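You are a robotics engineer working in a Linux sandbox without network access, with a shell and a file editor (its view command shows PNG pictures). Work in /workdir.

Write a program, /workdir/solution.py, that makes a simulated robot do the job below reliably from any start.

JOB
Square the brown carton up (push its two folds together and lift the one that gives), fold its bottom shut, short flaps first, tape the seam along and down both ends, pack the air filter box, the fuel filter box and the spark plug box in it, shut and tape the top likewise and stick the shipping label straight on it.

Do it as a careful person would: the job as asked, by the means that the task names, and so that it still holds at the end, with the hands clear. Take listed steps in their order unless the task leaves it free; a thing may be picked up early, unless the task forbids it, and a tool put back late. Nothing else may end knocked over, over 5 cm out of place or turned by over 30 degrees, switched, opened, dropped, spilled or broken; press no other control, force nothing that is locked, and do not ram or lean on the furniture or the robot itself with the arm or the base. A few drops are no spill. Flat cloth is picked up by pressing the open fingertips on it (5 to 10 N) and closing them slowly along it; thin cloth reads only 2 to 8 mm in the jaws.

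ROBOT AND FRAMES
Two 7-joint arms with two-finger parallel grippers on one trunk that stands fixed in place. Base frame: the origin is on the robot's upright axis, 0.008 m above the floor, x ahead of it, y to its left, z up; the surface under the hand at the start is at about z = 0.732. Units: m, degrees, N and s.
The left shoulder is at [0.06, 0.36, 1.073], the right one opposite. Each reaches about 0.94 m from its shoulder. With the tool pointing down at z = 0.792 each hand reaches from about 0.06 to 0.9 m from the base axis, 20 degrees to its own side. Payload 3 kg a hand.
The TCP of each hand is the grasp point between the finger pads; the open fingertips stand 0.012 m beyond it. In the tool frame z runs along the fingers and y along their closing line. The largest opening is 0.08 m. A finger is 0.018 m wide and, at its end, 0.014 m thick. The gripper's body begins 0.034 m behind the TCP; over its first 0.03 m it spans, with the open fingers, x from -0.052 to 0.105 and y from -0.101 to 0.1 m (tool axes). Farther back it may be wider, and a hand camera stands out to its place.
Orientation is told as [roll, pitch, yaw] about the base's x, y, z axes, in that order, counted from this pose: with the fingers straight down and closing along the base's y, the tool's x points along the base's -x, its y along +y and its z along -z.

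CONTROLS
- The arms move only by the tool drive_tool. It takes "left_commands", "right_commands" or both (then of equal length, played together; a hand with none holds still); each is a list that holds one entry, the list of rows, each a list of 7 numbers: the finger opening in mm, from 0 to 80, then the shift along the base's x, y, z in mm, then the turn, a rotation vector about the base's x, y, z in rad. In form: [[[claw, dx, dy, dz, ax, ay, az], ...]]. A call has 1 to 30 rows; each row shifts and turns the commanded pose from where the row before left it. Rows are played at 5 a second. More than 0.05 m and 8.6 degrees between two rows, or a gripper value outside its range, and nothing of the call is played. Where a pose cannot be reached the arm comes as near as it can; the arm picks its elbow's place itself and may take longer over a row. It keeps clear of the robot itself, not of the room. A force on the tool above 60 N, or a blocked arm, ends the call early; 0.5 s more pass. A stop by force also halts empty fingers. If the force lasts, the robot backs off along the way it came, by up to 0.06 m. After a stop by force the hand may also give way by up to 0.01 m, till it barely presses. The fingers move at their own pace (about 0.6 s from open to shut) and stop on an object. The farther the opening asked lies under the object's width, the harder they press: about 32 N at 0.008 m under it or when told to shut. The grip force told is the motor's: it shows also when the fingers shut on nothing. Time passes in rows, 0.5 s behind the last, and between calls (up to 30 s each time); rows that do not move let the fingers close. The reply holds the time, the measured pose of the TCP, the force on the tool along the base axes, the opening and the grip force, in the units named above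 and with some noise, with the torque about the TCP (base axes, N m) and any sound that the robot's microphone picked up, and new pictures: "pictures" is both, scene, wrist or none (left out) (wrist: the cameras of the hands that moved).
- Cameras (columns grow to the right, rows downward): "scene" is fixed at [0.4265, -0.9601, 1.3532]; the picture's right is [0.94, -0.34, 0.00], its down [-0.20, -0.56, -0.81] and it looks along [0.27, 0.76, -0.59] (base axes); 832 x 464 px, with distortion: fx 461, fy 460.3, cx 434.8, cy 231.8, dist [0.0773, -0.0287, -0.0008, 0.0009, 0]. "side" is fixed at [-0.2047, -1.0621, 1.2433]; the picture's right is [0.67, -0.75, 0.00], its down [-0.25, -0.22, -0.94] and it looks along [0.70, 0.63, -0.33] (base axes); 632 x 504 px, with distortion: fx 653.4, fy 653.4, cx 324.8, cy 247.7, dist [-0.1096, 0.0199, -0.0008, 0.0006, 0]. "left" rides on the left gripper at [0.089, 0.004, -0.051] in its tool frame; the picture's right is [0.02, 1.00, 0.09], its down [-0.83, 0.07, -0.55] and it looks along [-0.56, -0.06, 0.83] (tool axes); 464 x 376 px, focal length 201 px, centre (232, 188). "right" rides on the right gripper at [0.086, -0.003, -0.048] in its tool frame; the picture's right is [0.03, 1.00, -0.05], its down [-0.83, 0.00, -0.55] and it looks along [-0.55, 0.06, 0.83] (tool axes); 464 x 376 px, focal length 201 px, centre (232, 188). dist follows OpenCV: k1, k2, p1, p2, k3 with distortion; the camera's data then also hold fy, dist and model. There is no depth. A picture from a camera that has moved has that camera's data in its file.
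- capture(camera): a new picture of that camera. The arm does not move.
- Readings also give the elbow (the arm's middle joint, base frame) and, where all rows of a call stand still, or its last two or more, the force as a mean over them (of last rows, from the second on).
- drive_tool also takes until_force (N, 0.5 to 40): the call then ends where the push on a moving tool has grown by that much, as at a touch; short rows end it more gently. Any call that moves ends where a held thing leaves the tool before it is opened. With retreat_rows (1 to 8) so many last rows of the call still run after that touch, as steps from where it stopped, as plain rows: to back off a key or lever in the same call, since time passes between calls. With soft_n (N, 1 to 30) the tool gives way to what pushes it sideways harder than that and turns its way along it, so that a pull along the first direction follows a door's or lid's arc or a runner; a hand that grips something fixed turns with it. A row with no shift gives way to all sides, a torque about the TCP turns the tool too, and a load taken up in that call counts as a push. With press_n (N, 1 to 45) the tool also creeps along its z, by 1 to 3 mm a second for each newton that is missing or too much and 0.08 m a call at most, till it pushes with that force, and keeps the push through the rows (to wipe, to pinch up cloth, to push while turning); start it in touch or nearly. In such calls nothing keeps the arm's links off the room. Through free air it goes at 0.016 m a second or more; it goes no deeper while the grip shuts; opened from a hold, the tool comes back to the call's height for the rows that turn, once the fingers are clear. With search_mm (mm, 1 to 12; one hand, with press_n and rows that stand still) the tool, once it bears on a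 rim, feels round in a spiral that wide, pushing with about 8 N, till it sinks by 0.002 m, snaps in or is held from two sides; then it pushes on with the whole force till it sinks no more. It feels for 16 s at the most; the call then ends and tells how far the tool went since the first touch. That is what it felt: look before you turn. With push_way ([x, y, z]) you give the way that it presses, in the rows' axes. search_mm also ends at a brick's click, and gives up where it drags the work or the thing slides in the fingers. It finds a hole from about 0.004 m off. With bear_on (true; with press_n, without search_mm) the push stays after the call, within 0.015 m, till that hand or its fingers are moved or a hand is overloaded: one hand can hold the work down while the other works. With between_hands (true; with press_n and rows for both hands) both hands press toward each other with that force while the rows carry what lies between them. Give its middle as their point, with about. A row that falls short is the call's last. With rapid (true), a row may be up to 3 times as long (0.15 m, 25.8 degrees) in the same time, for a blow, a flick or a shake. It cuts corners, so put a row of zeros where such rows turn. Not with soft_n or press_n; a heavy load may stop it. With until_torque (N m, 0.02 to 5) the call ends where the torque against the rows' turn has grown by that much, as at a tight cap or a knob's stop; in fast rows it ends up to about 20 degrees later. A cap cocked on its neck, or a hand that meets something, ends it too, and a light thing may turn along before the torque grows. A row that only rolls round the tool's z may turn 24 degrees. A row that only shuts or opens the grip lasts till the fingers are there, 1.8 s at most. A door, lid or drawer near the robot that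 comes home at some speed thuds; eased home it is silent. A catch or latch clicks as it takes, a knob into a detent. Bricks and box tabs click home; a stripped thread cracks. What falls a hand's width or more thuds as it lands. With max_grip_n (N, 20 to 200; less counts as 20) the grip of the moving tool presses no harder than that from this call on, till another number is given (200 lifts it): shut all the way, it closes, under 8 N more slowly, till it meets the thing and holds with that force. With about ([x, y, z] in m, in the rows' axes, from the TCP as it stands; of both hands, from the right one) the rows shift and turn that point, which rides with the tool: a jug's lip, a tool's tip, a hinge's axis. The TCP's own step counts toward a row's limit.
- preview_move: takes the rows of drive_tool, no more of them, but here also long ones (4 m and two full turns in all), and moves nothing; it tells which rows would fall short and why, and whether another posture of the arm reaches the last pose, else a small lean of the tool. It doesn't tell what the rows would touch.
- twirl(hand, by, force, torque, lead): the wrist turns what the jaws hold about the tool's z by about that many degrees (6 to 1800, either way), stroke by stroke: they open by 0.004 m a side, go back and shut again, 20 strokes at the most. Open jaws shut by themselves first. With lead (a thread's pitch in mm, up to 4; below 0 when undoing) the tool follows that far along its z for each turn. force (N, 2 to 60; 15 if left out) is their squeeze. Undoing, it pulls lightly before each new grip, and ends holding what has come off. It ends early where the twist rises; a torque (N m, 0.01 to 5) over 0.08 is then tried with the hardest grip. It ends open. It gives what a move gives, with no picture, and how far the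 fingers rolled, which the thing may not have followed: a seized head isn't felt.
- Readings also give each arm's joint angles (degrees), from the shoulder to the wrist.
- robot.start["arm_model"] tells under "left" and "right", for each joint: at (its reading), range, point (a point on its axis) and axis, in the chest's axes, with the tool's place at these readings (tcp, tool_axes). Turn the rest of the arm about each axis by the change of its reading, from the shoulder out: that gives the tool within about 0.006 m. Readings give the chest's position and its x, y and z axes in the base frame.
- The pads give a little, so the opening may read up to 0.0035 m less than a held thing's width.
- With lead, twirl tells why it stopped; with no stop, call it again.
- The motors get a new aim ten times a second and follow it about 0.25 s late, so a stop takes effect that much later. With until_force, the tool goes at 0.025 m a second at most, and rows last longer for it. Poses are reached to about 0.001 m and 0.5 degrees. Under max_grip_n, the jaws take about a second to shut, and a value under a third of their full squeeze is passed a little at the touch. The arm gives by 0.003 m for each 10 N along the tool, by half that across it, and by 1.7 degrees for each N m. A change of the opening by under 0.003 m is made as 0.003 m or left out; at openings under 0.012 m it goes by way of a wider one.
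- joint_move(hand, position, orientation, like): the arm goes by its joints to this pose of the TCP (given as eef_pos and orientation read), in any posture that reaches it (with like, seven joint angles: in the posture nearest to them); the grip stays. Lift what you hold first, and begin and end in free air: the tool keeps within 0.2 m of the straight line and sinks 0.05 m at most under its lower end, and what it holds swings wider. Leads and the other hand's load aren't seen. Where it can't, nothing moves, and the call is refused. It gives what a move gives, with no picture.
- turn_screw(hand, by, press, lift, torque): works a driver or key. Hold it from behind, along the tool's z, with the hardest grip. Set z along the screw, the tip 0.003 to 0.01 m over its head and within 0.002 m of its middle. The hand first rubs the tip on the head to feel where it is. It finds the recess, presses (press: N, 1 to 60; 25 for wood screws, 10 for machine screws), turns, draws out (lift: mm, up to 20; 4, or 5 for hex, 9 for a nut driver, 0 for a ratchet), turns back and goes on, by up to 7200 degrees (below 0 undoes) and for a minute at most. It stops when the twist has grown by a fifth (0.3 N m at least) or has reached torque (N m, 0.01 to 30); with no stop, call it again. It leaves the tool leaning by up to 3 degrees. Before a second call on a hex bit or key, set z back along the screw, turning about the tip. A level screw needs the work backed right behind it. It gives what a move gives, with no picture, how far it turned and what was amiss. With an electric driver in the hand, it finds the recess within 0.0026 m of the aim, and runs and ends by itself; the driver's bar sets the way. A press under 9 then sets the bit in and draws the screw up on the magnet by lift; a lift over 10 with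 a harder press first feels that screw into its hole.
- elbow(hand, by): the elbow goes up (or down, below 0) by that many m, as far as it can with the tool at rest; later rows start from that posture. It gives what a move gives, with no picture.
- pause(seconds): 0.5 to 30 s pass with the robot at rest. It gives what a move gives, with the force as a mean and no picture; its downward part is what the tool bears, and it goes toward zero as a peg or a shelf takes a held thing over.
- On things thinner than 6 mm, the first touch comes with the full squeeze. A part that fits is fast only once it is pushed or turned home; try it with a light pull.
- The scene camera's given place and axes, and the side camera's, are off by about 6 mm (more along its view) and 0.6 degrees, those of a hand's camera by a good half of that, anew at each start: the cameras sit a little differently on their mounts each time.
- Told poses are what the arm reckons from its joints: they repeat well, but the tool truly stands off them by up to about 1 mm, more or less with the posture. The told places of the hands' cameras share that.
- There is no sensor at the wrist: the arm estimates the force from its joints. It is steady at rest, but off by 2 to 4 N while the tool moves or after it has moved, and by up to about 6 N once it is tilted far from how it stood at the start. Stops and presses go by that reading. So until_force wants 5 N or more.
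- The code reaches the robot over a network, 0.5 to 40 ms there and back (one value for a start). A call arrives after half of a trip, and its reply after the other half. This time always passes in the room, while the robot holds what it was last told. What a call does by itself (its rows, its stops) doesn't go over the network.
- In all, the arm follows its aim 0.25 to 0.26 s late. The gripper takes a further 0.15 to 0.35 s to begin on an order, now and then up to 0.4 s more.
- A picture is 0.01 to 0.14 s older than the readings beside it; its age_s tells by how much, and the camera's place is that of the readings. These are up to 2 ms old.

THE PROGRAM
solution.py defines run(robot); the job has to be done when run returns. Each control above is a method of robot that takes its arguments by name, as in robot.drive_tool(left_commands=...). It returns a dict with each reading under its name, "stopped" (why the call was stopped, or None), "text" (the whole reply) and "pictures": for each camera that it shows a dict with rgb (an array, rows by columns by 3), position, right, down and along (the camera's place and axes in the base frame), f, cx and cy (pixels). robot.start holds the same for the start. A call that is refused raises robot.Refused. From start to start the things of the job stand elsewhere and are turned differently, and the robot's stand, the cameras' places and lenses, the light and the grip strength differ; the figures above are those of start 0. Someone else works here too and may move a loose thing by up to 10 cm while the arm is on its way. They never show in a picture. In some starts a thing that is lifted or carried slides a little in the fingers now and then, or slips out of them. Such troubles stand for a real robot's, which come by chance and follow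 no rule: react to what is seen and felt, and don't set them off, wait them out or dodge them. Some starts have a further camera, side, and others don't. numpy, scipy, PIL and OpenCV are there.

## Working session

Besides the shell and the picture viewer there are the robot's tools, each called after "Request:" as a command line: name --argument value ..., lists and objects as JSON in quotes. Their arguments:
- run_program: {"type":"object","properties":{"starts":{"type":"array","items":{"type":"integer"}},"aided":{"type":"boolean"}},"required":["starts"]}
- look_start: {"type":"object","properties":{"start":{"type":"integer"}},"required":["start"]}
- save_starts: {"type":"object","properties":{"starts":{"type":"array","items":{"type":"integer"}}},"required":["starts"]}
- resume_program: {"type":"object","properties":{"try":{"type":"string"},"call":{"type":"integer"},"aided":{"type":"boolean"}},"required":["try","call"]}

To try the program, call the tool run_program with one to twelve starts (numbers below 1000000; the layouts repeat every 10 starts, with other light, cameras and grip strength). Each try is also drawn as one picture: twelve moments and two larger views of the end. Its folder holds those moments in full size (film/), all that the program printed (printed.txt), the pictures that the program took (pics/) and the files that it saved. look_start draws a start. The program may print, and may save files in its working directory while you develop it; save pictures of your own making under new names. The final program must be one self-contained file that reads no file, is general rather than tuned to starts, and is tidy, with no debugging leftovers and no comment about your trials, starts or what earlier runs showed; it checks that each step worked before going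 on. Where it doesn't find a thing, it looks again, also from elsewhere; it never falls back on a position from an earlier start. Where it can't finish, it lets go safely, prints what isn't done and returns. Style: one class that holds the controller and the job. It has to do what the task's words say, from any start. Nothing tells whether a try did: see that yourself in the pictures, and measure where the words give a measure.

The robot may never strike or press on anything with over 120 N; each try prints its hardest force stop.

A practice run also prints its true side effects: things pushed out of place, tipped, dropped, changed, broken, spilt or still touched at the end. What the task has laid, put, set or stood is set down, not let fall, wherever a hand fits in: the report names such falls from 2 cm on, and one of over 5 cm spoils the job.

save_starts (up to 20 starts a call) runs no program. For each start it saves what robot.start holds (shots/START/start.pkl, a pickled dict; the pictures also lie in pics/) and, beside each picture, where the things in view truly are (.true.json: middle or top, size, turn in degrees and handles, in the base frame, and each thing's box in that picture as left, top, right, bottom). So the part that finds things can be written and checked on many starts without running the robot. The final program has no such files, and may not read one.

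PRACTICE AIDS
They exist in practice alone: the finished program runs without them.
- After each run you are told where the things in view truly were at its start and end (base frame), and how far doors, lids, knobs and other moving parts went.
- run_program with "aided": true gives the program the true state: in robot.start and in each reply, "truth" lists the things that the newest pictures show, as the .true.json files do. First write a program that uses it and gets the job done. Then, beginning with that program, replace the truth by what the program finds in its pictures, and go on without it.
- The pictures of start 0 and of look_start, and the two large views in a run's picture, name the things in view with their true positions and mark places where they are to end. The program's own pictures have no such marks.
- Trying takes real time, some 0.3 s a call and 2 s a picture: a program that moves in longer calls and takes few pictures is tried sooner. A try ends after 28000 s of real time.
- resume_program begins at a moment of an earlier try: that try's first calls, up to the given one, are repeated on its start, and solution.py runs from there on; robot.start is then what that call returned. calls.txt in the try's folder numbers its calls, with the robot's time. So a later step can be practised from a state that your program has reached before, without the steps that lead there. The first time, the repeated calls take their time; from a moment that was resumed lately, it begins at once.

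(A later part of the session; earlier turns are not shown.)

```bash
cd /workdir && wc -l src/*.py && cat src/a_base.py src/b_paths.py
```

```text
  218 src/a_base.py
  156 src/b_paths.py
  288 src/c_vision.py
  179 src/d_control.py
  202 src/e_seeing.py
  115 src/f_planning.py
   90 src/g_handling.py
  366 src/h_job.py
 1614 total
"""Erects a flat carton, tapes its bottom, packs three boxes, tapes its top and labels it."""
import contextlib
import itertools

import cv2
import numpy as np
from scipy import ndimage, optimize
from scipy.spatial.transform import Rotation

X, Y, Z = np.eye(3)
LEVEL = np.array([1.0, 1.0, 0.0])
HANDS = ('left', 'right')
SIDE = {'left': 1, 'right': -1}
OTHER = {'left': 'right', 'right': 'left'}

# The robot. Spheres are (x, y, z, radius) in the frame of the tool or of the forearm.
TOOL_DOWN = np.diag([-1.0, 1.0, -1.0])
SHOULDER = {hand: np.array([0.06, 0.36 * SIDE[hand], 1.073]) for hand in HANDS}
UPPER_ARM, FOREARM, WRIST = np.array([[0.0825, 0, 0.316], [-0.0825, 0, 0.384], [-0.088, 0, 0.207]])
JOINT_LOW, JOINT_HIGH = np.radians([[-164, -99, -164, 26, -164, -33, -209], [164, 99, 164, 174, 164, 179, 119]])
TIP, TIP_HALF, TIP_THICK = 0.0117, 0.0087, 0.0125
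HAND_SPHERES = np.array(
    [(0.002, y, z, 0.027) for y in (-0.078, -0.04, 0, 0.04, 0.078) for z in (-0.062, -0.095)]
    + [(-0.034, 0, -0.065, 0.024), (0.094, 0, -0.066, 0.02), (0.055, 0, -0.088, 0.012), (0, -0.055, -0.135, 0.03),
       (0, 0, -0.14, 0.046), (0, 0, -0.19, 0.048), (0, 0, -0.24, 0.05)])
FOREARM_SPHERES = np.array([(0, 0, 0, 0.056), (0, 0.085, 0, 0.05), (0, 0.085, -0.08, 0.04),
                            (0, 0.05, -0.17, 0.05), (0, 0, -0.25, 0.06), (0.08, 0, -0.38, 0.08)])

# The carton: inside length and width, flap depth, card thickness, and creases from the middle.
LENGTH, WIDTH, FLAP, CARD = 0.22, 0.15, 0.075, 0.0034
LONG_CREASE, SHORT_CREASE = 0.0505, 0.047
END_WALL, SIDE_WALL = (LENGTH + CARD) / 2, (WIDTH + CARD) / 2
LID = LONG_CREASE + CARD / 2
ON_FLAPS, ON_SIDE, ON_END = LONG_CREASE + FLAP, WIDTH / 2 + CARD, LENGTH / 2 + CARD
QUARTER_TURN = 70

# The tape gun as it lies: from the table under the handle's middle, x toward the head and z up.
GUN_HEIGHT, ROLLER_RADIUS = 0.029, 0.012
GUN_ROLL, GUN_ROLLER = np.array([[0.1305, 0.0285, GUN_HEIGHT], [0.235, -0.03, GUN_HEIGHT]])

GOODS = {'spark plug box': np.array([0.085, 0.028, 0.028]),
         'air filter box': np.array([0.11, 0.055, 0.04]),
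         'fuel filter box': np.array([0.07, 0.042, 0.04])}
STANCES = {'gun': (0, 1), 'spark plug box': (0, 2), 'air filter box': (0, 1, 2), 'fuel filter box': (0, 2)}
LABEL, FEEDER, LABEL_OVERHANG = np.array([0.114, 0.076, 0.0]), np.array([0.118, 0.12, 0.075]), 0.026


# ---------------------------------------------------------------- geometry
# A pose is (position, axes), a waypoint (position, axes, opening in mm), a box (middle, axes, half sizes).

def unit(v):
    return np.asarray(v, float) / np.linalg.norm(v, axis=-1, keepdims=True)


def cos(degrees):
    return np.cos(np.radians(degrees))


def sin(degrees):
    return np.sin(np.radians(degrees))


def turn(axis, degrees):
    return Rotation.from_rotvec(unit(axis) * np.radians(degrees)).as_matrix()


def rotvec(axes):
    return Rotation.from_matrix(axes).as_rotvec()


def heading(v):
    return np.degrees(np.arctan2(v[1], v[0]))


def wrap(degrees, about=0.0, period=360.0):
    return (degrees - about + period / 2) % period - period / 2 + about


def aim(z, x):
    """Axes with the given z, and with x as near to the given one as can be."""
    z = unit(z)
    x = unit(x - z * (x @ z))
    return np.column_stack([x, np.cross(z, x), z])


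def within(frame, thing):
    """A pose, waypoint or box that is told in a frame, told outside of it."""
    return (frame[0] + frame[1] @ thing[0], frame[1] @ thing[1], *thing[2:])


def inverse(pose):
    return -pose[1].T @ pose[0], pose[1].T


def placed(frame, paths):
    return {hand: [within(frame, point) for point in path] for hand, path in paths.items()}


def blend(a, b, share):
    swing = Rotation.from_rotvec(rotvec(b[1] @ a[1].T) * share).as_matrix()
    return (a[0] + (b[0] - a[0]) * share, swing @ a[1], *b[2:])


def apart(a, b):
    """How far two poses differ, a turn counted by the way that it gives at a hand's length."""
    return np.hypot(np.linalg.norm(a[0] - b[0]), 0.1 * np.linalg.norm(rotvec(a[1] @ b[1].T)))


def shifted(point, by):
    return (point[0] + by, *point[1:])


def opened(point, opening):
    return point[0], point[1], opening


def filled(box, radius=0.012):
    """Spheres that stand for a box."""
    middle, axes, half = box
    inner = np.maximum(np.asarray(half) - radius, 0)
    grid = np.array(list(itertools.product(*[np.linspace(-h, h, int(np.ceil(h / 0.02)) + 1) for h in inner])))
    return np.column_stack([middle + grid @ axes.T, np.full(len(grid), radius * 1.2)])


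def placed_spheres(frame, spheres):
    return np.column_stack([frame[0] + spheres[:, :3] @ frame[1].T, spheres[:, 3]])


def clearance(spheres, boxes):
    """The least distance between the spheres and the boxes."""
    least = 1.0
    for middle, axes, half in boxes:
        over = np.abs((spheres[..., :3] - middle) @ axes) - half
        distance = np.linalg.norm(np.maximum(over, 0), axis=-1) + np.minimum(over.max(-1), 0)
        least = min(least, (distance - spheres[..., 3]).min())
    return least


# ---------------------------------------------------------------- kinematics

def joint_turn(angle, about):
    i, j = (about + 1) % 3, (about + 2) % 3
    axes = np.zeros(np.shape(angle) + (3, 3))
    axes[..., about, about] = 1
    axes[..., i, i] = axes[..., j, j] = np.cos(angle)
    axes[..., j, i] = np.sin(angle)
    axes[..., i, j] = -axes[..., j, i]
    return axes


def arm_frames(hand, joints):
    """The poses of the forearm, at the wrist, and of the tool."""
    q = np.moveaxis(joints * np.array([-SIDE[hand], 1] * 4)[:7], -1, 0)
    upper = joint_turn(q[0], 2) @ joint_turn(q[1], 1) @ joint_turn(q[2], 2)
    lower = upper @ joint_turn(q[3], 1)
    wrist = SHOULDER[hand] + upper @ UPPER_ARM + lower @ FOREARM
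    forearm = lower @ joint_turn(q[4], 2)
    bent = forearm @ joint_turn(q[5], 1)
    return (wrist, forearm), (wrist + bent @ WRIST, bent @ joint_turn(q[6], 2))


def arm_spheres(hand, joints, opening=80, load=()):
    """Spheres that stand for the forearm, the hand and its load, for each row of joints."""
    fingers = [(0, side * (opening / 2000 + y), z, r) for side in (-1, 1)
               for y, z, r in ((0.006, 0.002, 0.0095), (0.015, -0.022, 0.013))]
    parts = []
    for (place, axes), spheres in zip(arm_frames(hand, joints), (FOREARM_SPHERES, np.array([*HAND_SPHERES, *load, *fingers]))):
        middles = place[:, None] + spheres[:, :3] @ axes.transpose(0, 2, 1)
        parts.append(np.dstack([middles, np.broadcast_to(spheres[:, 3], middles.shape[:2])]))
    return np.concatenate(parts, axis=1)


def postures(hand, path, count=110):
    """For each pose, postures that are sampled along the last joint, and their strain (infinite if void)."""
    sense = -SIDE[hand]
    place = np.array([point[0] for point in path]) - SHOULDER[hand]
    q7 = np.tile(np.linspace(JOINT_LOW[6], JOINT_HIGH[6], count), 2)
    bent = np.array([point[1] for point in path])[:, None] @ joint_turn(-sense * q7, 2)
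    reach = np.einsum('pnij,pi->pnj', bent, place) - WRIST
    a, b = np.linalg.norm(UPPER_ARM), np.linalg.norm(FOREARM)
    cos4 = ((reach ** 2).sum(-1) - a * a - b * b) / (2 * a * b)
    q4 = np.arccos(UPPER_ARM @ FOREARM / a / b) + np.arccos(np.clip(cos4, -1, 1))
    arm = joint_turn(-q4, 1) @ UPPER_ARM + FOREARM
    sin5 = -reach[..., 1] / arm[..., 0]
    q5 = np.arcsin(np.clip(sin5, -1, 1))
    q5[:, count:] = np.pi - q5[:, count:]
    q6 = np.arctan2(arm[..., 0] * np.cos(q5), arm[..., 2]) - np.arctan2(reach[..., 0], reach[..., 2])
    upper = bent @ joint_turn(-q6, 1) @ joint_turn(-q5, 2) @ joint_turn(-q4, 1)
    flip = np.where(upper[..., 0, 2] - upper[..., 2, 0] >= 0, 1, -1)
    joints = np.stack([sense * np.arctan2(flip * upper[..., 1, 2], flip * upper[..., 0, 2]),
                       flip * np.arccos(np.clip(upper[..., 2, 2], -1, 1)),
                       sense * np.arctan2(flip * upper[..., 2, 1], -flip * upper[..., 2, 0]),
                       q4, sense * q5, q6, np.broadcast_to(q7, q6.shape)], -1)
    joints = wrap(joints, (JOINT_LOW + JOINT_HIGH) / 2, 2 * np.pi)
    margin = np.degrees(np.minimum(joints - JOINT_LOW, JOINT_HIGH - joints))
    strain = (np.maximum(1 - margin / 25, 0) ** 2).sum(-1) + 0.3 * upper[..., 2, 1] ** 2 + 0.02 * joints[..., 2] ** 2
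    strain += 4 * np.maximum(0.2 - upper[..., 2, 2], 0)
    return joints, np.where((np.abs(cos4) < 1) & (np.abs(sin5) < 1) & (margin.min(-1) > 2), strain, np.inf)


def easiest(hand, path, count=110):
    """The easiest posture for each pose by itself, and its strain."""
    joints, strain = postures(hand, path, count)
    best = (np.arange(len(path)), strain.argmin(1))
    return joints[best], strain[best]


def first_posture(hand, path, now, inertia=0.01):
    """The posture at the first pose from which the rest of the path follows most easily."""
    joints, strain = postures(hand, path, 220)
    layers = [(q[np.isfinite(s)], s[np.isfinite(s)]) for q, s in zip(joints, strain)]
    if not len(layers[0][0]):
        raise RuntimeError(f'a place is out of reach of the {hand} hand')
    later, cost = None, 0
    for q, s in reversed([layer for layer in layers if len(layer[0])]):
        cost = s if later is None else s + (cost + 0.3 * ((q[:, None] - later) ** 2).sum(-1)).min(1)
        later = q
    return later[np.argmin(cost + inertia * ((later - now) ** 2).sum(-1))]


# ---------------------------------------------------------------- hand poses
# They are told in the carton's frame: on the table under its middle, x along its length and z up.
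# While it lies crosswise x points to the robot's right; once it stands lengthwise, away from the robot.

def at_fold(side, lean, x, z):
    """The fingertips' inner edge at a fold of the flat carton."""
    axes = aim(-cos(lean) * Z - side * sin(lean) * X, side * X)
    return x * X + z * Z - axes @ [-TIP_HALF, 0, TIP], axes, 50


def at_lifted_fold(angle, inward, down, lean=0):
    return at_fold(1, lean, LENGTH / 2 + WIDTH * cos(angle) - inward, CARD + WIDTH * sin(angle) - down)


def raising_paths(start):
    """Both folds are pushed together and the right one is lifted from an angle till the walls stand upright."""
    edge = -LENGTH / 2
    left = [at_fold(-1, 9, edge - 0.006, 0.0045), at_fold(-1, 9, edge + 0.003, 0.0035)]
    if start < 6:
        fold = LENGTH / 2 + WIDTH
        left.append(at_fold(-1, 9, edge + 0.008, 0.0035))
        right = [at_fold(1, 15, fold + 0.006, 0.007), at_fold(1, 15, fold - 0.003, 0.007), at_fold(1, 15, fold - 0.008, 0.013)]
    else:
        right = [at_lifted_fold(start, inward, 0.003, np.clip(25 - start / 2, 0, 15)) for inward in (-0.01, 0.003)]
    for angle in (6, 9, 12, 16, *range(20, 91, 5)):
        if angle > start:
            left.append(at_fold(-1, 9 if angle <= 20 else 15, edge + np.interp(angle, (20, 25, 66, 90), (6, 3, 3, -23)) / 1000, 0.0035))
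            right.append(at_lifted_fold(angle, np.interp(angle, (20, 25, 50, 55), (7, 4, 4, 2)) / 1000,
                                        np.interp(angle, (20, 55), (0.002, 0.007)), np.clip(25 - angle / 2, 0, 15)))
    return {'left': left, 'right': right}


def clamping_paths(axis, half, stages, slope=9):
    """The hands face each other along an axis that points to the right one. Stages: (middle, roll, gap)."""
    paths = {}
    for hand in HANDS:
        out = -SIDE[hand] * axis
        paths[hand] = []
        for middle, roll, gap in stages:
            axes = turn(axis, roll) @ aim(-cos(slope) * out - sin(slope) * Z, Z)
            paths[hand].append((middle + out * (half + gap) - axes @ [TIP_HALF, 0, TIP], axes, 60))
    return paths


def pinching_paths(rise, opening):
    """Each hand has the top edge of an upright long flap between its fingers."""
    return {hand: [(np.array([-SIDE[hand] * 0.07, SIDE[hand] * SIDE_WALL, 2 * ON_FLAPS - 0.012 + rise]),
                    aim(SIDE[hand] * sin(lean) * X - cos(lean) * Z, -SIDE[hand] * X), opening)]
            for hand, lean in (('left', 20), ('right', 5))}


def long_flap_paths(middle, stages):
    """The inner fingertips at (outward, up, lean) from the creases of the long flaps."""
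    paths = {hand: [] for hand in HANDS}
    for hand, (outward, up, lean) in itertools.product(HANDS, stages):
        out = SIDE[hand] * Y
        axes = aim(-cos(lean) * Z - sin(lean) * out, -X)
        tip = out * (SIDE_WALL + outward) + (middle + LONG_CREASE + up) * Z
        paths[hand].append((tip - TIP * axes[:, 2] + 0.04 * (cos(lean) * out - sin(lean) * Z), axes, 80))
    return paths


def pulling_out(angle, radius=0.05):
    return radius * sin(angle) - CARD / 2 * cos(angle), radius * cos(angle) + CARD / 2 * sin(angle), 20


def pushing_in(angle):
    lean = np.interp(angle, (20, 70), (45, 28))
    behind = TIP_THICK if angle < 90 - lean else 0
    radius = np.interp(angle, (-20, 10), (0.052, 0.04)) + behind
    return (CARD / 2 * cos(angle) - radius * sin(angle) + behind * cos(lean),
            CARD / 2 * sin(angle) + radius * cos(angle) - behind * sin(lean), lean)


def short_flap_paths(middle, stages):
    """Both fingertips of each hand on a short flap. Stages: (its angle, distance from its crease, gap)."""
    paths = {hand: [] for hand in HANDS}
    for (hand, leans), (angle, radius, gap) in itertools.product((('left', (25, 35, 20)), ('right', (-8, 5, 10))), stages):
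        out, lean = -SIDE[hand] * X, np.interp(angle, (0, 100, 160), leans)
        axes = aim(-cos(lean) * Z - sin(lean) * out, out)
        along, off = cos(angle) * Z - sin(angle) * out, cos(angle) * out + sin(angle) * Z
        touch = END_WALL * out + (middle + SHORT_CREASE) * Z + radius * along + (CARD / 2 + gap) * off
        edge = TIP_HALF * np.clip((angle + lean - 90) / 15, -1, 1)
        paths[hand].append((touch - axes @ [edge, 0, TIP], axes, 30))
    return paths


def on_lid(middle, x, y, rise, lean=0, opening=80):
    """The fingertips on the shut flaps; a leaning hand comes from the left."""
    axes = aim(-cos(lean) * Z - sin(lean) * Y, -Y if lean else -X)
    return np.array([x, y, middle + LID + TIP * cos(lean) + TIP_HALF * sin(lean) + rise]), axes, opening


def gun_at(middle, x, rise, slope):
    """The gun's pose with its roller at x and so far over the lid, its handle sloping up toward the robot."""
    ahead = cos(slope) * X - sin(slope) * Z
    axes = aim(-Y, ahead)
    return x * X + (middle + LID + rise) * Z - axes @ GUN_ROLLER, axes


def gun_grip(lean=8, tilt=0):
    """The tool's pose on the handle, in the gun's frame."""
    return 0.03 * X + GUN_HEIGHT * Z, turn(X, tilt) @ aim(sin(lean) * X - cos(lean) * Z, -X), 60 - abs(tilt) / 2


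def box_grip(size, way, lean=27, tilt=0, skew=0):
    """The tool's pose on a box, in the frame at the middle of its base; the camera is toward way * x."""
    return (way * min(0.0006 * lean, size[0] / 2 - 0.014) * X + (size[2] - 0.004) * Z,
            turn(Z, skew) @ turn(X, tilt) @ aim(way * sin(lean) * X - cos(lean) * Z, way * X),
            min(1000 * size[1] + 22 + (abs(tilt) + abs(skew)) / 3, 80))


def settled(grip, tilt=0):
    """A grip once the thing has turned square to the jaws, and with the hand tilted from there."""
    closing = grip[1][:, 1] * np.sign(grip[1][1, 1])
    return grip[0], turn(X, tilt) @ Rotation.from_quat([*np.cross(closing, Y), 1 + closing[1]]).as_matrix() @ grip[1], grip[2]


def label_grip(x, rise, pitch, opening, way):
    """The tool points along x and down, and its fingers close on the label's faces."""
    return x * X + rise * Z, aim(cos(pitch) * X - sin(pitch) * Z, way * Y), opening


def peeling_path(way):
    """In the label's frame: one finger goes under its free end, and it is lifted off its feeder."""
    edge = -LABEL[0] / 2
    return [label_grip(edge + x, FEEDER[2] + rise, 32, opening, way)
            for x, rise, opening in ((-0.03, 0.08, 46), (-0.02, 0.02, 46), (0.01, 0.02, 46), (0.01, 0.02, 0), (0.015, 0.06, 0), (0.015, 0.13, 0))]


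def laying_path(way):
    """From the label's place on the lid: its hanging end comes down first and is laid flat."""
    return [label_grip(x, rise, 40, 0, way) for x, rise in ((-0.018, 0.13), (-0.018, 0.08), (-0.037, 0.055), (-0.047, 0.035))]


def pinning(hand, rise):
    """From the label's place on the lid: the shut fingertips on its far end."""
    return 0.04 * X + (TIP + 0.003 + rise) * Z, turn(X, -20 * SIDE[hand]) @ aim(-Z, X), 0


def packing_poses(name, hand, base):
    """The poses of a box on its way down, for a hand that has its camera toward the box's x.

    The boxes lie crosswise and keep clear of the short flaps' swing: the slim one beside a stack of the others.
    """
    if name == 'spark plug box':
        stages = [(0.092 * sin(tilt), base + 0.03 + tilt / 1200, tilt) for tilt in range(0, -29, -7)]
    else:
        stages = [(0.003, base + rise, -2) for rise in (0.02, 0)]
    return [(x * X + z * Z, turn(Y, -tilt) @ turn(Z, -90 * SIDE[hand])) for x, z, tilt in [(0, 0.18, 0), *stages]]


def joined(*many):
    return {hand: [point for paths in many for point in paths.get(hand, ())] for hand in HANDS}
```

```bash
cd /workdir && cat src/c_vision.py
```

```text
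# ---------------------------------------------------------------- shapes, as lists of boxes

def level_frame(x, y, yaw, z):
    return np.array([x, y, z]), joint_turn(np.radians(yaw), 2)


def place_of(frame):
    return [frame[0][0], frame[0][1], heading(frame[1][:, 0])]


def carton_tube(angle, upper, lower):
    """Walls and flaps round the z axis. The flaps' angles go: long at -y, short at +x, long at +y, short at -x."""
    ahead = np.array([cos(angle), sin(angle), 0])
    corner, panels = -LENGTH / 2 * X - WIDTH / 2 * ahead, []
    for i, (along, size) in enumerate(((X, LENGTH), (ahead, WIDTH), (-X, LENGTH), (-ahead, WIDTH))):
        out, crease = np.array([along[1], -along[0], 0]), SHORT_CREASE if i % 2 else LONG_CREASE
        middle = corner + size / 2 * along + CARD / 2 * out
        panels.append((middle, np.array([along, out, Z]).T, np.array([size / 2, CARD / 2, crease])))
        for up, folded in ((Z, upper[i]), (-Z, lower[i])):
            span, face = cos(folded) * up - sin(folded) * out, cos(folded) * out + sin(folded) * up
            panels.append((middle + crease * up + FLAP / 2 * span, np.array([along, face, span]).T,
                           np.array([size / 2 - 0.003 * (i % 2), CARD / 2, FLAP / 2])))
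        corner = corner + size * along
    return panels


def lying_carton(angle):
    frame = WIDTH / 2 * (cos(angle) * X + sin(angle) * Z) + CARD * Z, turn(X, 90)
    return [within(frame, panel) for panel in carton_tube(angle, [0] * 4, [0] * 4)]


def standing_carton(middle, angle, flaps):
    """The height of its middle tells how it stands: on its open top flaps, on its far end or on its bottom."""
    frame = middle * Z, turn(Y, 90 * (middle == ON_END))
    return [within(frame, panel) for panel in carton_tube(angle, flaps, [90 * (middle == LID)] * 4)]


def block(size, x=0.0, y=0.0, base=0.0):
    return np.array([x, y, base + size[2] / 2]), np.eye(3), np.array(size) / 2


def drum(middle, radius, half, count=8):
    size = np.array([radius, radius * np.tan(np.pi / 2 / count), half])
    return [(middle, turn(Z, 180 * i / count), size) for i in range(count)]


GUN_HANDLE = block((0.126, 0.0215, 0.028), 0.005, base=GUN_HEIGHT - 0.014)
GUN_RED_PARTS = [GUN_HANDLE, *drum(GUN_ROLL + 0.0232 * Z, 0.0377, 0.0002)]
GUN_TAPE = [*drum(GUN_ROLL, 0.054, 0.024), *drum(GUN_ROLLER, ROLLER_RADIUS, 0.024, 4),
            (np.array([0.2017, 0.009, GUN_HEIGHT]), turn(Z, -63), np.array([0.05, 0.0003, 0.024]))]
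GUN_BODY = [GUN_HANDLE, block((0.09, 0.05, 0.058), 0.205, -0.02),
            *[(GUN_ROLL, turn(Z, a), np.array([0.056, 0.023, GUN_HEIGHT])) for a in range(0, 180, 45)]]
GUN_ON_EDGE = np.array([0, GUN_HEIGHT, 0.042]), turn(X, 90)
LABEL_SHEET = block(LABEL + 0.0002 * Z, base=FEEDER[2] - 0.0005)
FEEDER_BODY = block(FEEDER, LABEL_OVERHANG)
BOARD_FACE = within((0 * X, turn(Y, 30)), block((0.004, 0.42, 0.32)))
FLAT_CARTON = block((LENGTH + WIDTH, 2 * ON_FLAPS, 0.012), WIDTH / 2)


# ---------------------------------------------------------------- the room that work takes
# Each is told by its outermost poses, the spheres round what is moved, and the box that the table has to bear.

def squaring_work():
    folds = {'left': [at_fold(-1, 15, x, 0.0035) for x in (-0.145, -0.1)],
             'right': [at_fold(1, 15, 0.28, 0.007)] + [at_lifted_fold(angle, 0, 0) for angle in (50, 90, 135)]}
    clamp = clamping_paths(X, ON_END, [(ON_SIDE * Z, 20, 0.03), (ON_SIDE * Z, 20, -0.01), (0.17 * Z, 0, 0)])
    return joined(folds, clamp), filled(block((0.49, 2 * ON_FLAPS, 0.03), 0.02)), block((LENGTH + WIDTH, 0.17, 0), WIDTH / 2)


def closing_work():
    paths = [clamping_paths(-Y, ON_SIDE, [(ON_FLAPS * Z, 45, 0.03), (0.185 * Z, 0, 0), (ON_END * Z, -45, 0.03),
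                                          (ON_END * Z - 0.035 * X, 60, 0.03), (0.087 * Z, -30, 0.03)])]
    crosswise = 0 * X, turn(Z, -QUARTER_TURN)
    paths.append(placed(crosswise, clamping_paths(X, ON_END, [(0.17 * Z, -50, 0), (ON_FLAPS * Z, -70, 0.03)])))
    paths += [pinching_paths(0, 0), placed(crosswise, pinching_paths(0, 0))]
    room = [within((0 * X, turn(Z, -yaw)), block((2 * ON_END, 2 * ON_SIDE, 0.02), base=0.03)) for yaw in np.linspace(0, QUARTER_TURN, 4)]
    for middle in (ON_FLAPS, LID):
        guns = [gun_at(middle, *stage) for stage in ((0.15, 0.03, 96), (0.145, -0.05, 96), (0.02, 0.009, 96), (-0.05, 0.006, 42),
                                                     (-0.131, 0, 42), (-0.122, -0.045, 42), (-0.15, -0.045, 58))]
        room += [within(guns[1], box) for box in GUN_BODY[1:3]]
        paths += [long_flap_paths(middle, [(-0.012, 0.09, 20), pulling_out(85), (0.09, 0.018, 45), pushing_in(100)]),
                  short_flap_paths(middle, [(0, 0.085, 0.008), (0, 0.05, 0.008), (90, 0.03, 0), (160, 0.03, 0)]),
                  {'right': [within(gun, gun_grip()) for gun in guns], 'left': [on_lid(middle, -0.08, 0, 0), on_lid(middle, 0.04, 0.05, 0, 26)]}]
    return joined(*paths), np.vstack([filled(box) for box in room]), block((LENGTH, WIDTH, 0))


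# ---------------------------------------------------------------- pictures
# A view is a picture with its camera's pose, its tones (warmth, greenness, lightness) and the mask of
# what the robot doesn't hide. Maps lie on the table's plane.

CELL = 0.004
GRID = np.stack(np.meshgrid(np.arange(0.3, 1.3, CELL), np.arange(-1.2, 0.7, CELL), [0.0], indexing='ij'), -1)[:, :, 0]
CORNERS = np.array(list(itertools.product((-1.0, 1.0), repeat=3)))
EDGES = [(a, b) for a, b in itertools.combinations(CORNERS, 2) if (a != b).sum() == 1]


def camera_pose(picture):
    return np.array(picture['position']), aim(picture['along'], np.array(picture['right']))


def project(view, points):
    local = (points - view['camera'][0]) @ view['camera'][1]
    pixels = local[..., :2] / np.maximum(local[..., 2:], 0.005) * view['f'] + [view['cx'] - 0.5, view['cy'] - 0.5]
    return np.clip(pixels, -9000, 9000)


def sample(image, pixels, outside=0):
    flat = pixels.astype(np.float32).reshape(len(pixels), -1, 2)
    values = cv2.remap(image, flat, None, cv2.INTER_LINEAR, borderValue=outside)
    return values.reshape(pixels.shape[:-1] + image.shape[2:])


def corners(box):
    return box[0] + CORNERS * box[2] @ box[1].T


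def rays_meet(view, pixels, boxes):
    eye, axes = view['camera']
    rays = np.column_stack([(pixels - [view['cx'] - 0.5, view['cy'] - 0.5]) / view['f'], np.ones(len(pixels))]) @ axes.T
    met = np.zeros(len(pixels), bool)
    for middle, box_axes, half in boxes:
        origin, way = (eye - middle) @ box_axes, rays @ box_axes + 1e-12
        a, b = (-half - origin) / way, (half - origin) / way
        met |= np.maximum(np.minimum(a, b).max(1), 0) < np.maximum(a, b).min(1)
    return met


def tones(rgb):
    red, green, blue = np.log(cv2.GaussianBlur(rgb.astype(np.float32), (0, 0), 0.8) + 6).transpose(2, 0, 1)
    return np.dstack([red - blue, green - (red + blue) / 2, (red + green + blue) / 3])


def above(value, limit, width):
    return np.clip(0.5 + (value - limit) / width, 0, 1)


def likeness(view, colour):
    """How much each pixel looks like a colour, from 0 to 1."""
    warm, green, light = view['tones'].transpose(2, 0, 1)
    tests = {
        'table': lambda: above(-0.1, warm, 0.14) * above(light, -0.6, 0.2),
        'card': lambda: above(warm, 0.38, 0.2) * above(green, -0.22, 0.1),
        'tape': lambda: above(warm, 0.83, 0.2),
        'red': lambda: above(warm, 0.45, 0.3) * above(-0.22, green, 0.15),
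        'white': lambda: above(light, 0.1, 0.3) * above(0.4, np.abs(warm - 0.1), 0.15),
        'pale': lambda: above(warm, -0.08, 0.14) * above(0.45, warm, 0.15) * above(light, -0.4, 0.3),
        'dark': lambda: above(-0.3, light, 0.3) * above(0.45, np.abs(warm + 0.1), 0.15),
        'spark plug box': lambda: above(warm, 0.5, 0.3) * above(green - 0.12 * warm, 0.14, 0.12),
        'air filter box': lambda: above(0.3, warm, 0.2) * above(green, 0.26, 0.15),
        'fuel filter box': lambda: above(-0.6, warm + 0.7 * green, 0.25),
    }
    return tests[colour]().astype(np.float32)


def unhidden(view, other_arm):
    """The mask of the pixels that neither the camera's own hand nor the other arm hides."""
    mask = np.ones(view['rgb'].shape[:2], np.uint8)
    half = view['gap'] / 2
    parts = [corners(block((0.056, 0.21, 0.02), base=-0.055))]
    for side in (-1, 1):
        tip = corners(block((0.019, 0.015, 0.022), y=side * (half + 0.007), base=-0.01))
        parts.append(np.vstack([tip, corners(block((0.024, 0.022, 0.016), y=side * (half + 0.017), base=-0.04))]))
    for part in parts:
        pixels = project(view, view['tool'][0] + part @ view['tool'][1].T)
        cv2.fillConvexPoly(mask, cv2.convexHull(pixels.astype(np.int32)), 0)
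    for sphere in other_arm:
        offset = sphere[:3] - view['camera'][0]
        depth = offset @ view['camera'][1][:, 2]
        if depth > 0.45 * np.linalg.norm(offset):
            radius = 1.15 * view['f'] * sphere[3] * np.linalg.norm(offset) / depth ** 2
            cv2.circle(mask, project(view, sphere[:3]).astype(int).tolist(), int(radius), 0, -1)
    return cv2.erode(mask, np.ones((15, 15), np.uint8)).astype(np.float32)


def footprints(views, colour, levels):
    """A map from -1 to 1 of where the colour shows at all the given levels; 0 where nothing is seen."""
    total, count = 0, 0
    for view in views:
        like = cv2.morphologyEx(likeness(view, colour), cv2.MORPH_CLOSE, np.ones((5, 5), np.uint8))
        pixels = [project(view, GRID + level * Z) for level in levels]
        seen = np.min([sample(view['free'], p) for p in pixels], axis=0)
        total = total + seen * (2 * np.min([sample(like, p) for p in pixels], axis=0) - 1)
        count = count + seen
    return (total / np.maximum(count, 1)).astype(np.float32)


def stencil(boxes, yaw, grow=0.0):
    """The boxes' footprint, turned and grown, as a map round their frame's origin."""
    reach = int(max(np.linalg.norm(corners(box)[:, :2], axis=1).max() for box in boxes) / CELL) + 9
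    cells = np.stack(np.meshgrid(*[np.arange(-reach, reach + 1) * CELL] * 2, [0], indexing='ij'), -1)[:, :, 0]
    cells = cells @ turn(Z, yaw)
    inside = [(np.abs((cells - middle * LEVEL) @ axes) <= half + grow)[..., :2].all(-1) for middle, axes, half in boxes]
    return np.any(inside, axis=0).astype(np.float32)


def mean_under(chart, weights):
    return cv2.filter2D(chart, -1, weights / weights.sum(), borderType=cv2.BORDER_CONSTANT)


def stands_out(chart, boxes, yaw):
    """For each place on a map, how well the boxes' footprint fits there, up to 1."""
    inside = stencil(boxes, yaw)
    return (mean_under(chart, inside) - mean_under(chart, stencil(boxes, yaw, 0.016) - inside)) / 2


def best_place(score, yaws):
    """The x, y and yaw where a map that depends on the yaw is highest, and its value there."""
    charts = np.array([score(yaw) for yaw in yaws])
    k, i, j = np.unravel_index(charts.argmax(), charts.shape)
    return [*GRID[i, j, :2], yaws[k]], charts[k, i, j]


def outline_points(boxes, owner, local):
    middles, axes, halves = (np.array(part)[owner] for part in zip(*boxes))
    return middles + np.einsum('nij,nj->ni', axes, local * halves)


def outline_matches(view, boxes, colour, reach):
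    """Points on the boxes' outline with the picture's nearest fitting edge, and how many points are in view."""
    owner, local, ahead = [], [], []
    for (i, box), (a, b) in itertools.product(enumerate(boxes), EDGES):
        count = int(np.linalg.norm((b - a) * box[2]) / 0.006)
        for share in (np.arange(count) + 0.5) / max(count, 1):
            owner.append(i)
            local.append(a + (b - a) * share)
            ahead.append(a + (b - a) * (share + 0.001))
    owner, local = np.array(owner * 2), np.array(local * 2)
    pixels = project(view, outline_points(boxes, owner, local))
    normal = unit(project(view, outline_points(boxes, owner, np.array(ahead * 2))) - pixels + 1e-9)[:, ::-1] * [1, -1]
    normal[len(normal) // 2:] *= -1
    keep = np.minimum(sample(view['free'], pixels - 3 * normal), sample(view['free'], pixels + 3 * normal)) > 0.99
    for offset, wanted in ((0.05, False), (3, False), (-2, True)):
        keep[keep] = rays_meet(view, (pixels + offset * normal)[keep], boxes) == wanted
    owner, local, pixels, normal = owner[keep], local[keep], pixels[keep], normal[keep]
    if not keep.any():
        return owner, local, pixels, normal, 0
    steps = np.arange(-reach - 3, reach + 3.1, 0.5)
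    lines = pixels[:, None] + steps[:, None] * normal[:, None]
    aside = normal[:, None, ::-1] * [1, -1]
    profile = np.mean([sample(view['smooth'], lines + k * aside) for k in (-1, 0, 1)], axis=0)
    slope = np.linalg.norm(ndimage.gaussian_filter1d(profile, 1.2, axis=1, order=1), axis=-1)
    like = sample(likeness(view, colour), lines)
    drop = np.roll(like, 5, axis=1) - np.roll(like, -5, axis=1)
    peak = (slope >= np.roll(slope, 1, axis=1)) & (slope > np.roll(slope, -1, axis=1)) & (np.abs(steps) <= reach)
    merit = peak * (drop > 0.3) * (sample(view['free'], lines) > 0.99) * drop * slope / (1 + (steps / reach) ** 2)
    rows = np.flatnonzero(merit.max(1) > 0)
    best = merit[rows].argmax(1)
    before, at, after = (slope[rows, best + k] for k in (-1, 0, 1))
    found = steps[best] + 0.25 * (before - after) / (before - 2 * at + after - 1e-9)
    return owner[rows], local[rows], pixels[rows] + found[:, None] * normal[rows], normal[rows], len(pixels)


def corrected(told, error):
    return within(told, (error[:3], Rotation.from_rotvec(error[3:]).as_matrix()))


def fit_outline(views, shape, colour, guess, spread, reaches=(12, 7, 4, 3), camera=None):
    """Fits shape(values), a list of boxes, to the views; camera(view, values) may move their cameras too.

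    Returns the values, the share of the outline that was found, and how unsure each value remains.
    """
    guess, spread = np.array(guess, float), np.array(spread, float)

    def seen(scaled):
        values = guess + scaled * spread
        return shape(values), [dict(view, camera=camera(view, values)) if camera else view for view in views]

    def misses(scaled):
        boxes, moved = seen(scaled)
        return np.concatenate([((project(view, outline_points(boxes, owner, local)) - pixels) * normal).sum(1)
                               for view, (owner, local, pixels, normal, _) in zip(moved, matches)])

    scaled, stiffness = np.zeros(len(guess)), np.eye(len(guess))
    for reach in reaches:
        boxes, moved = seen(scaled)
        matches = [outline_matches(view, boxes, colour, reach) for view in moved]
        miss = misses(scaled)
        slopes = np.array([(misses(scaled + 0.001 * e) - miss) / 0.001 for e in np.eye(len(guess))]).T
        change = 0 * scaled
        for softness in np.geomspace(reach, reach / 4, 6):
            weighted = slopes.T / (1 + ((miss + slopes @ change) / softness) ** 2) ** 2 / 4
            stiffness = weighted @ slopes + np.eye(len(guess))
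            change = -np.linalg.solve(stiffness, weighted @ miss + scaled)
        scaled = scaled + change
    share = (np.abs(misses(scaled)) < 2).sum() / max(sum(match[-1] for match in matches), 15)
    return guess + scaled * spread, share, spread * np.sqrt(np.diag(np.linalg.inv(stiffness)))
```

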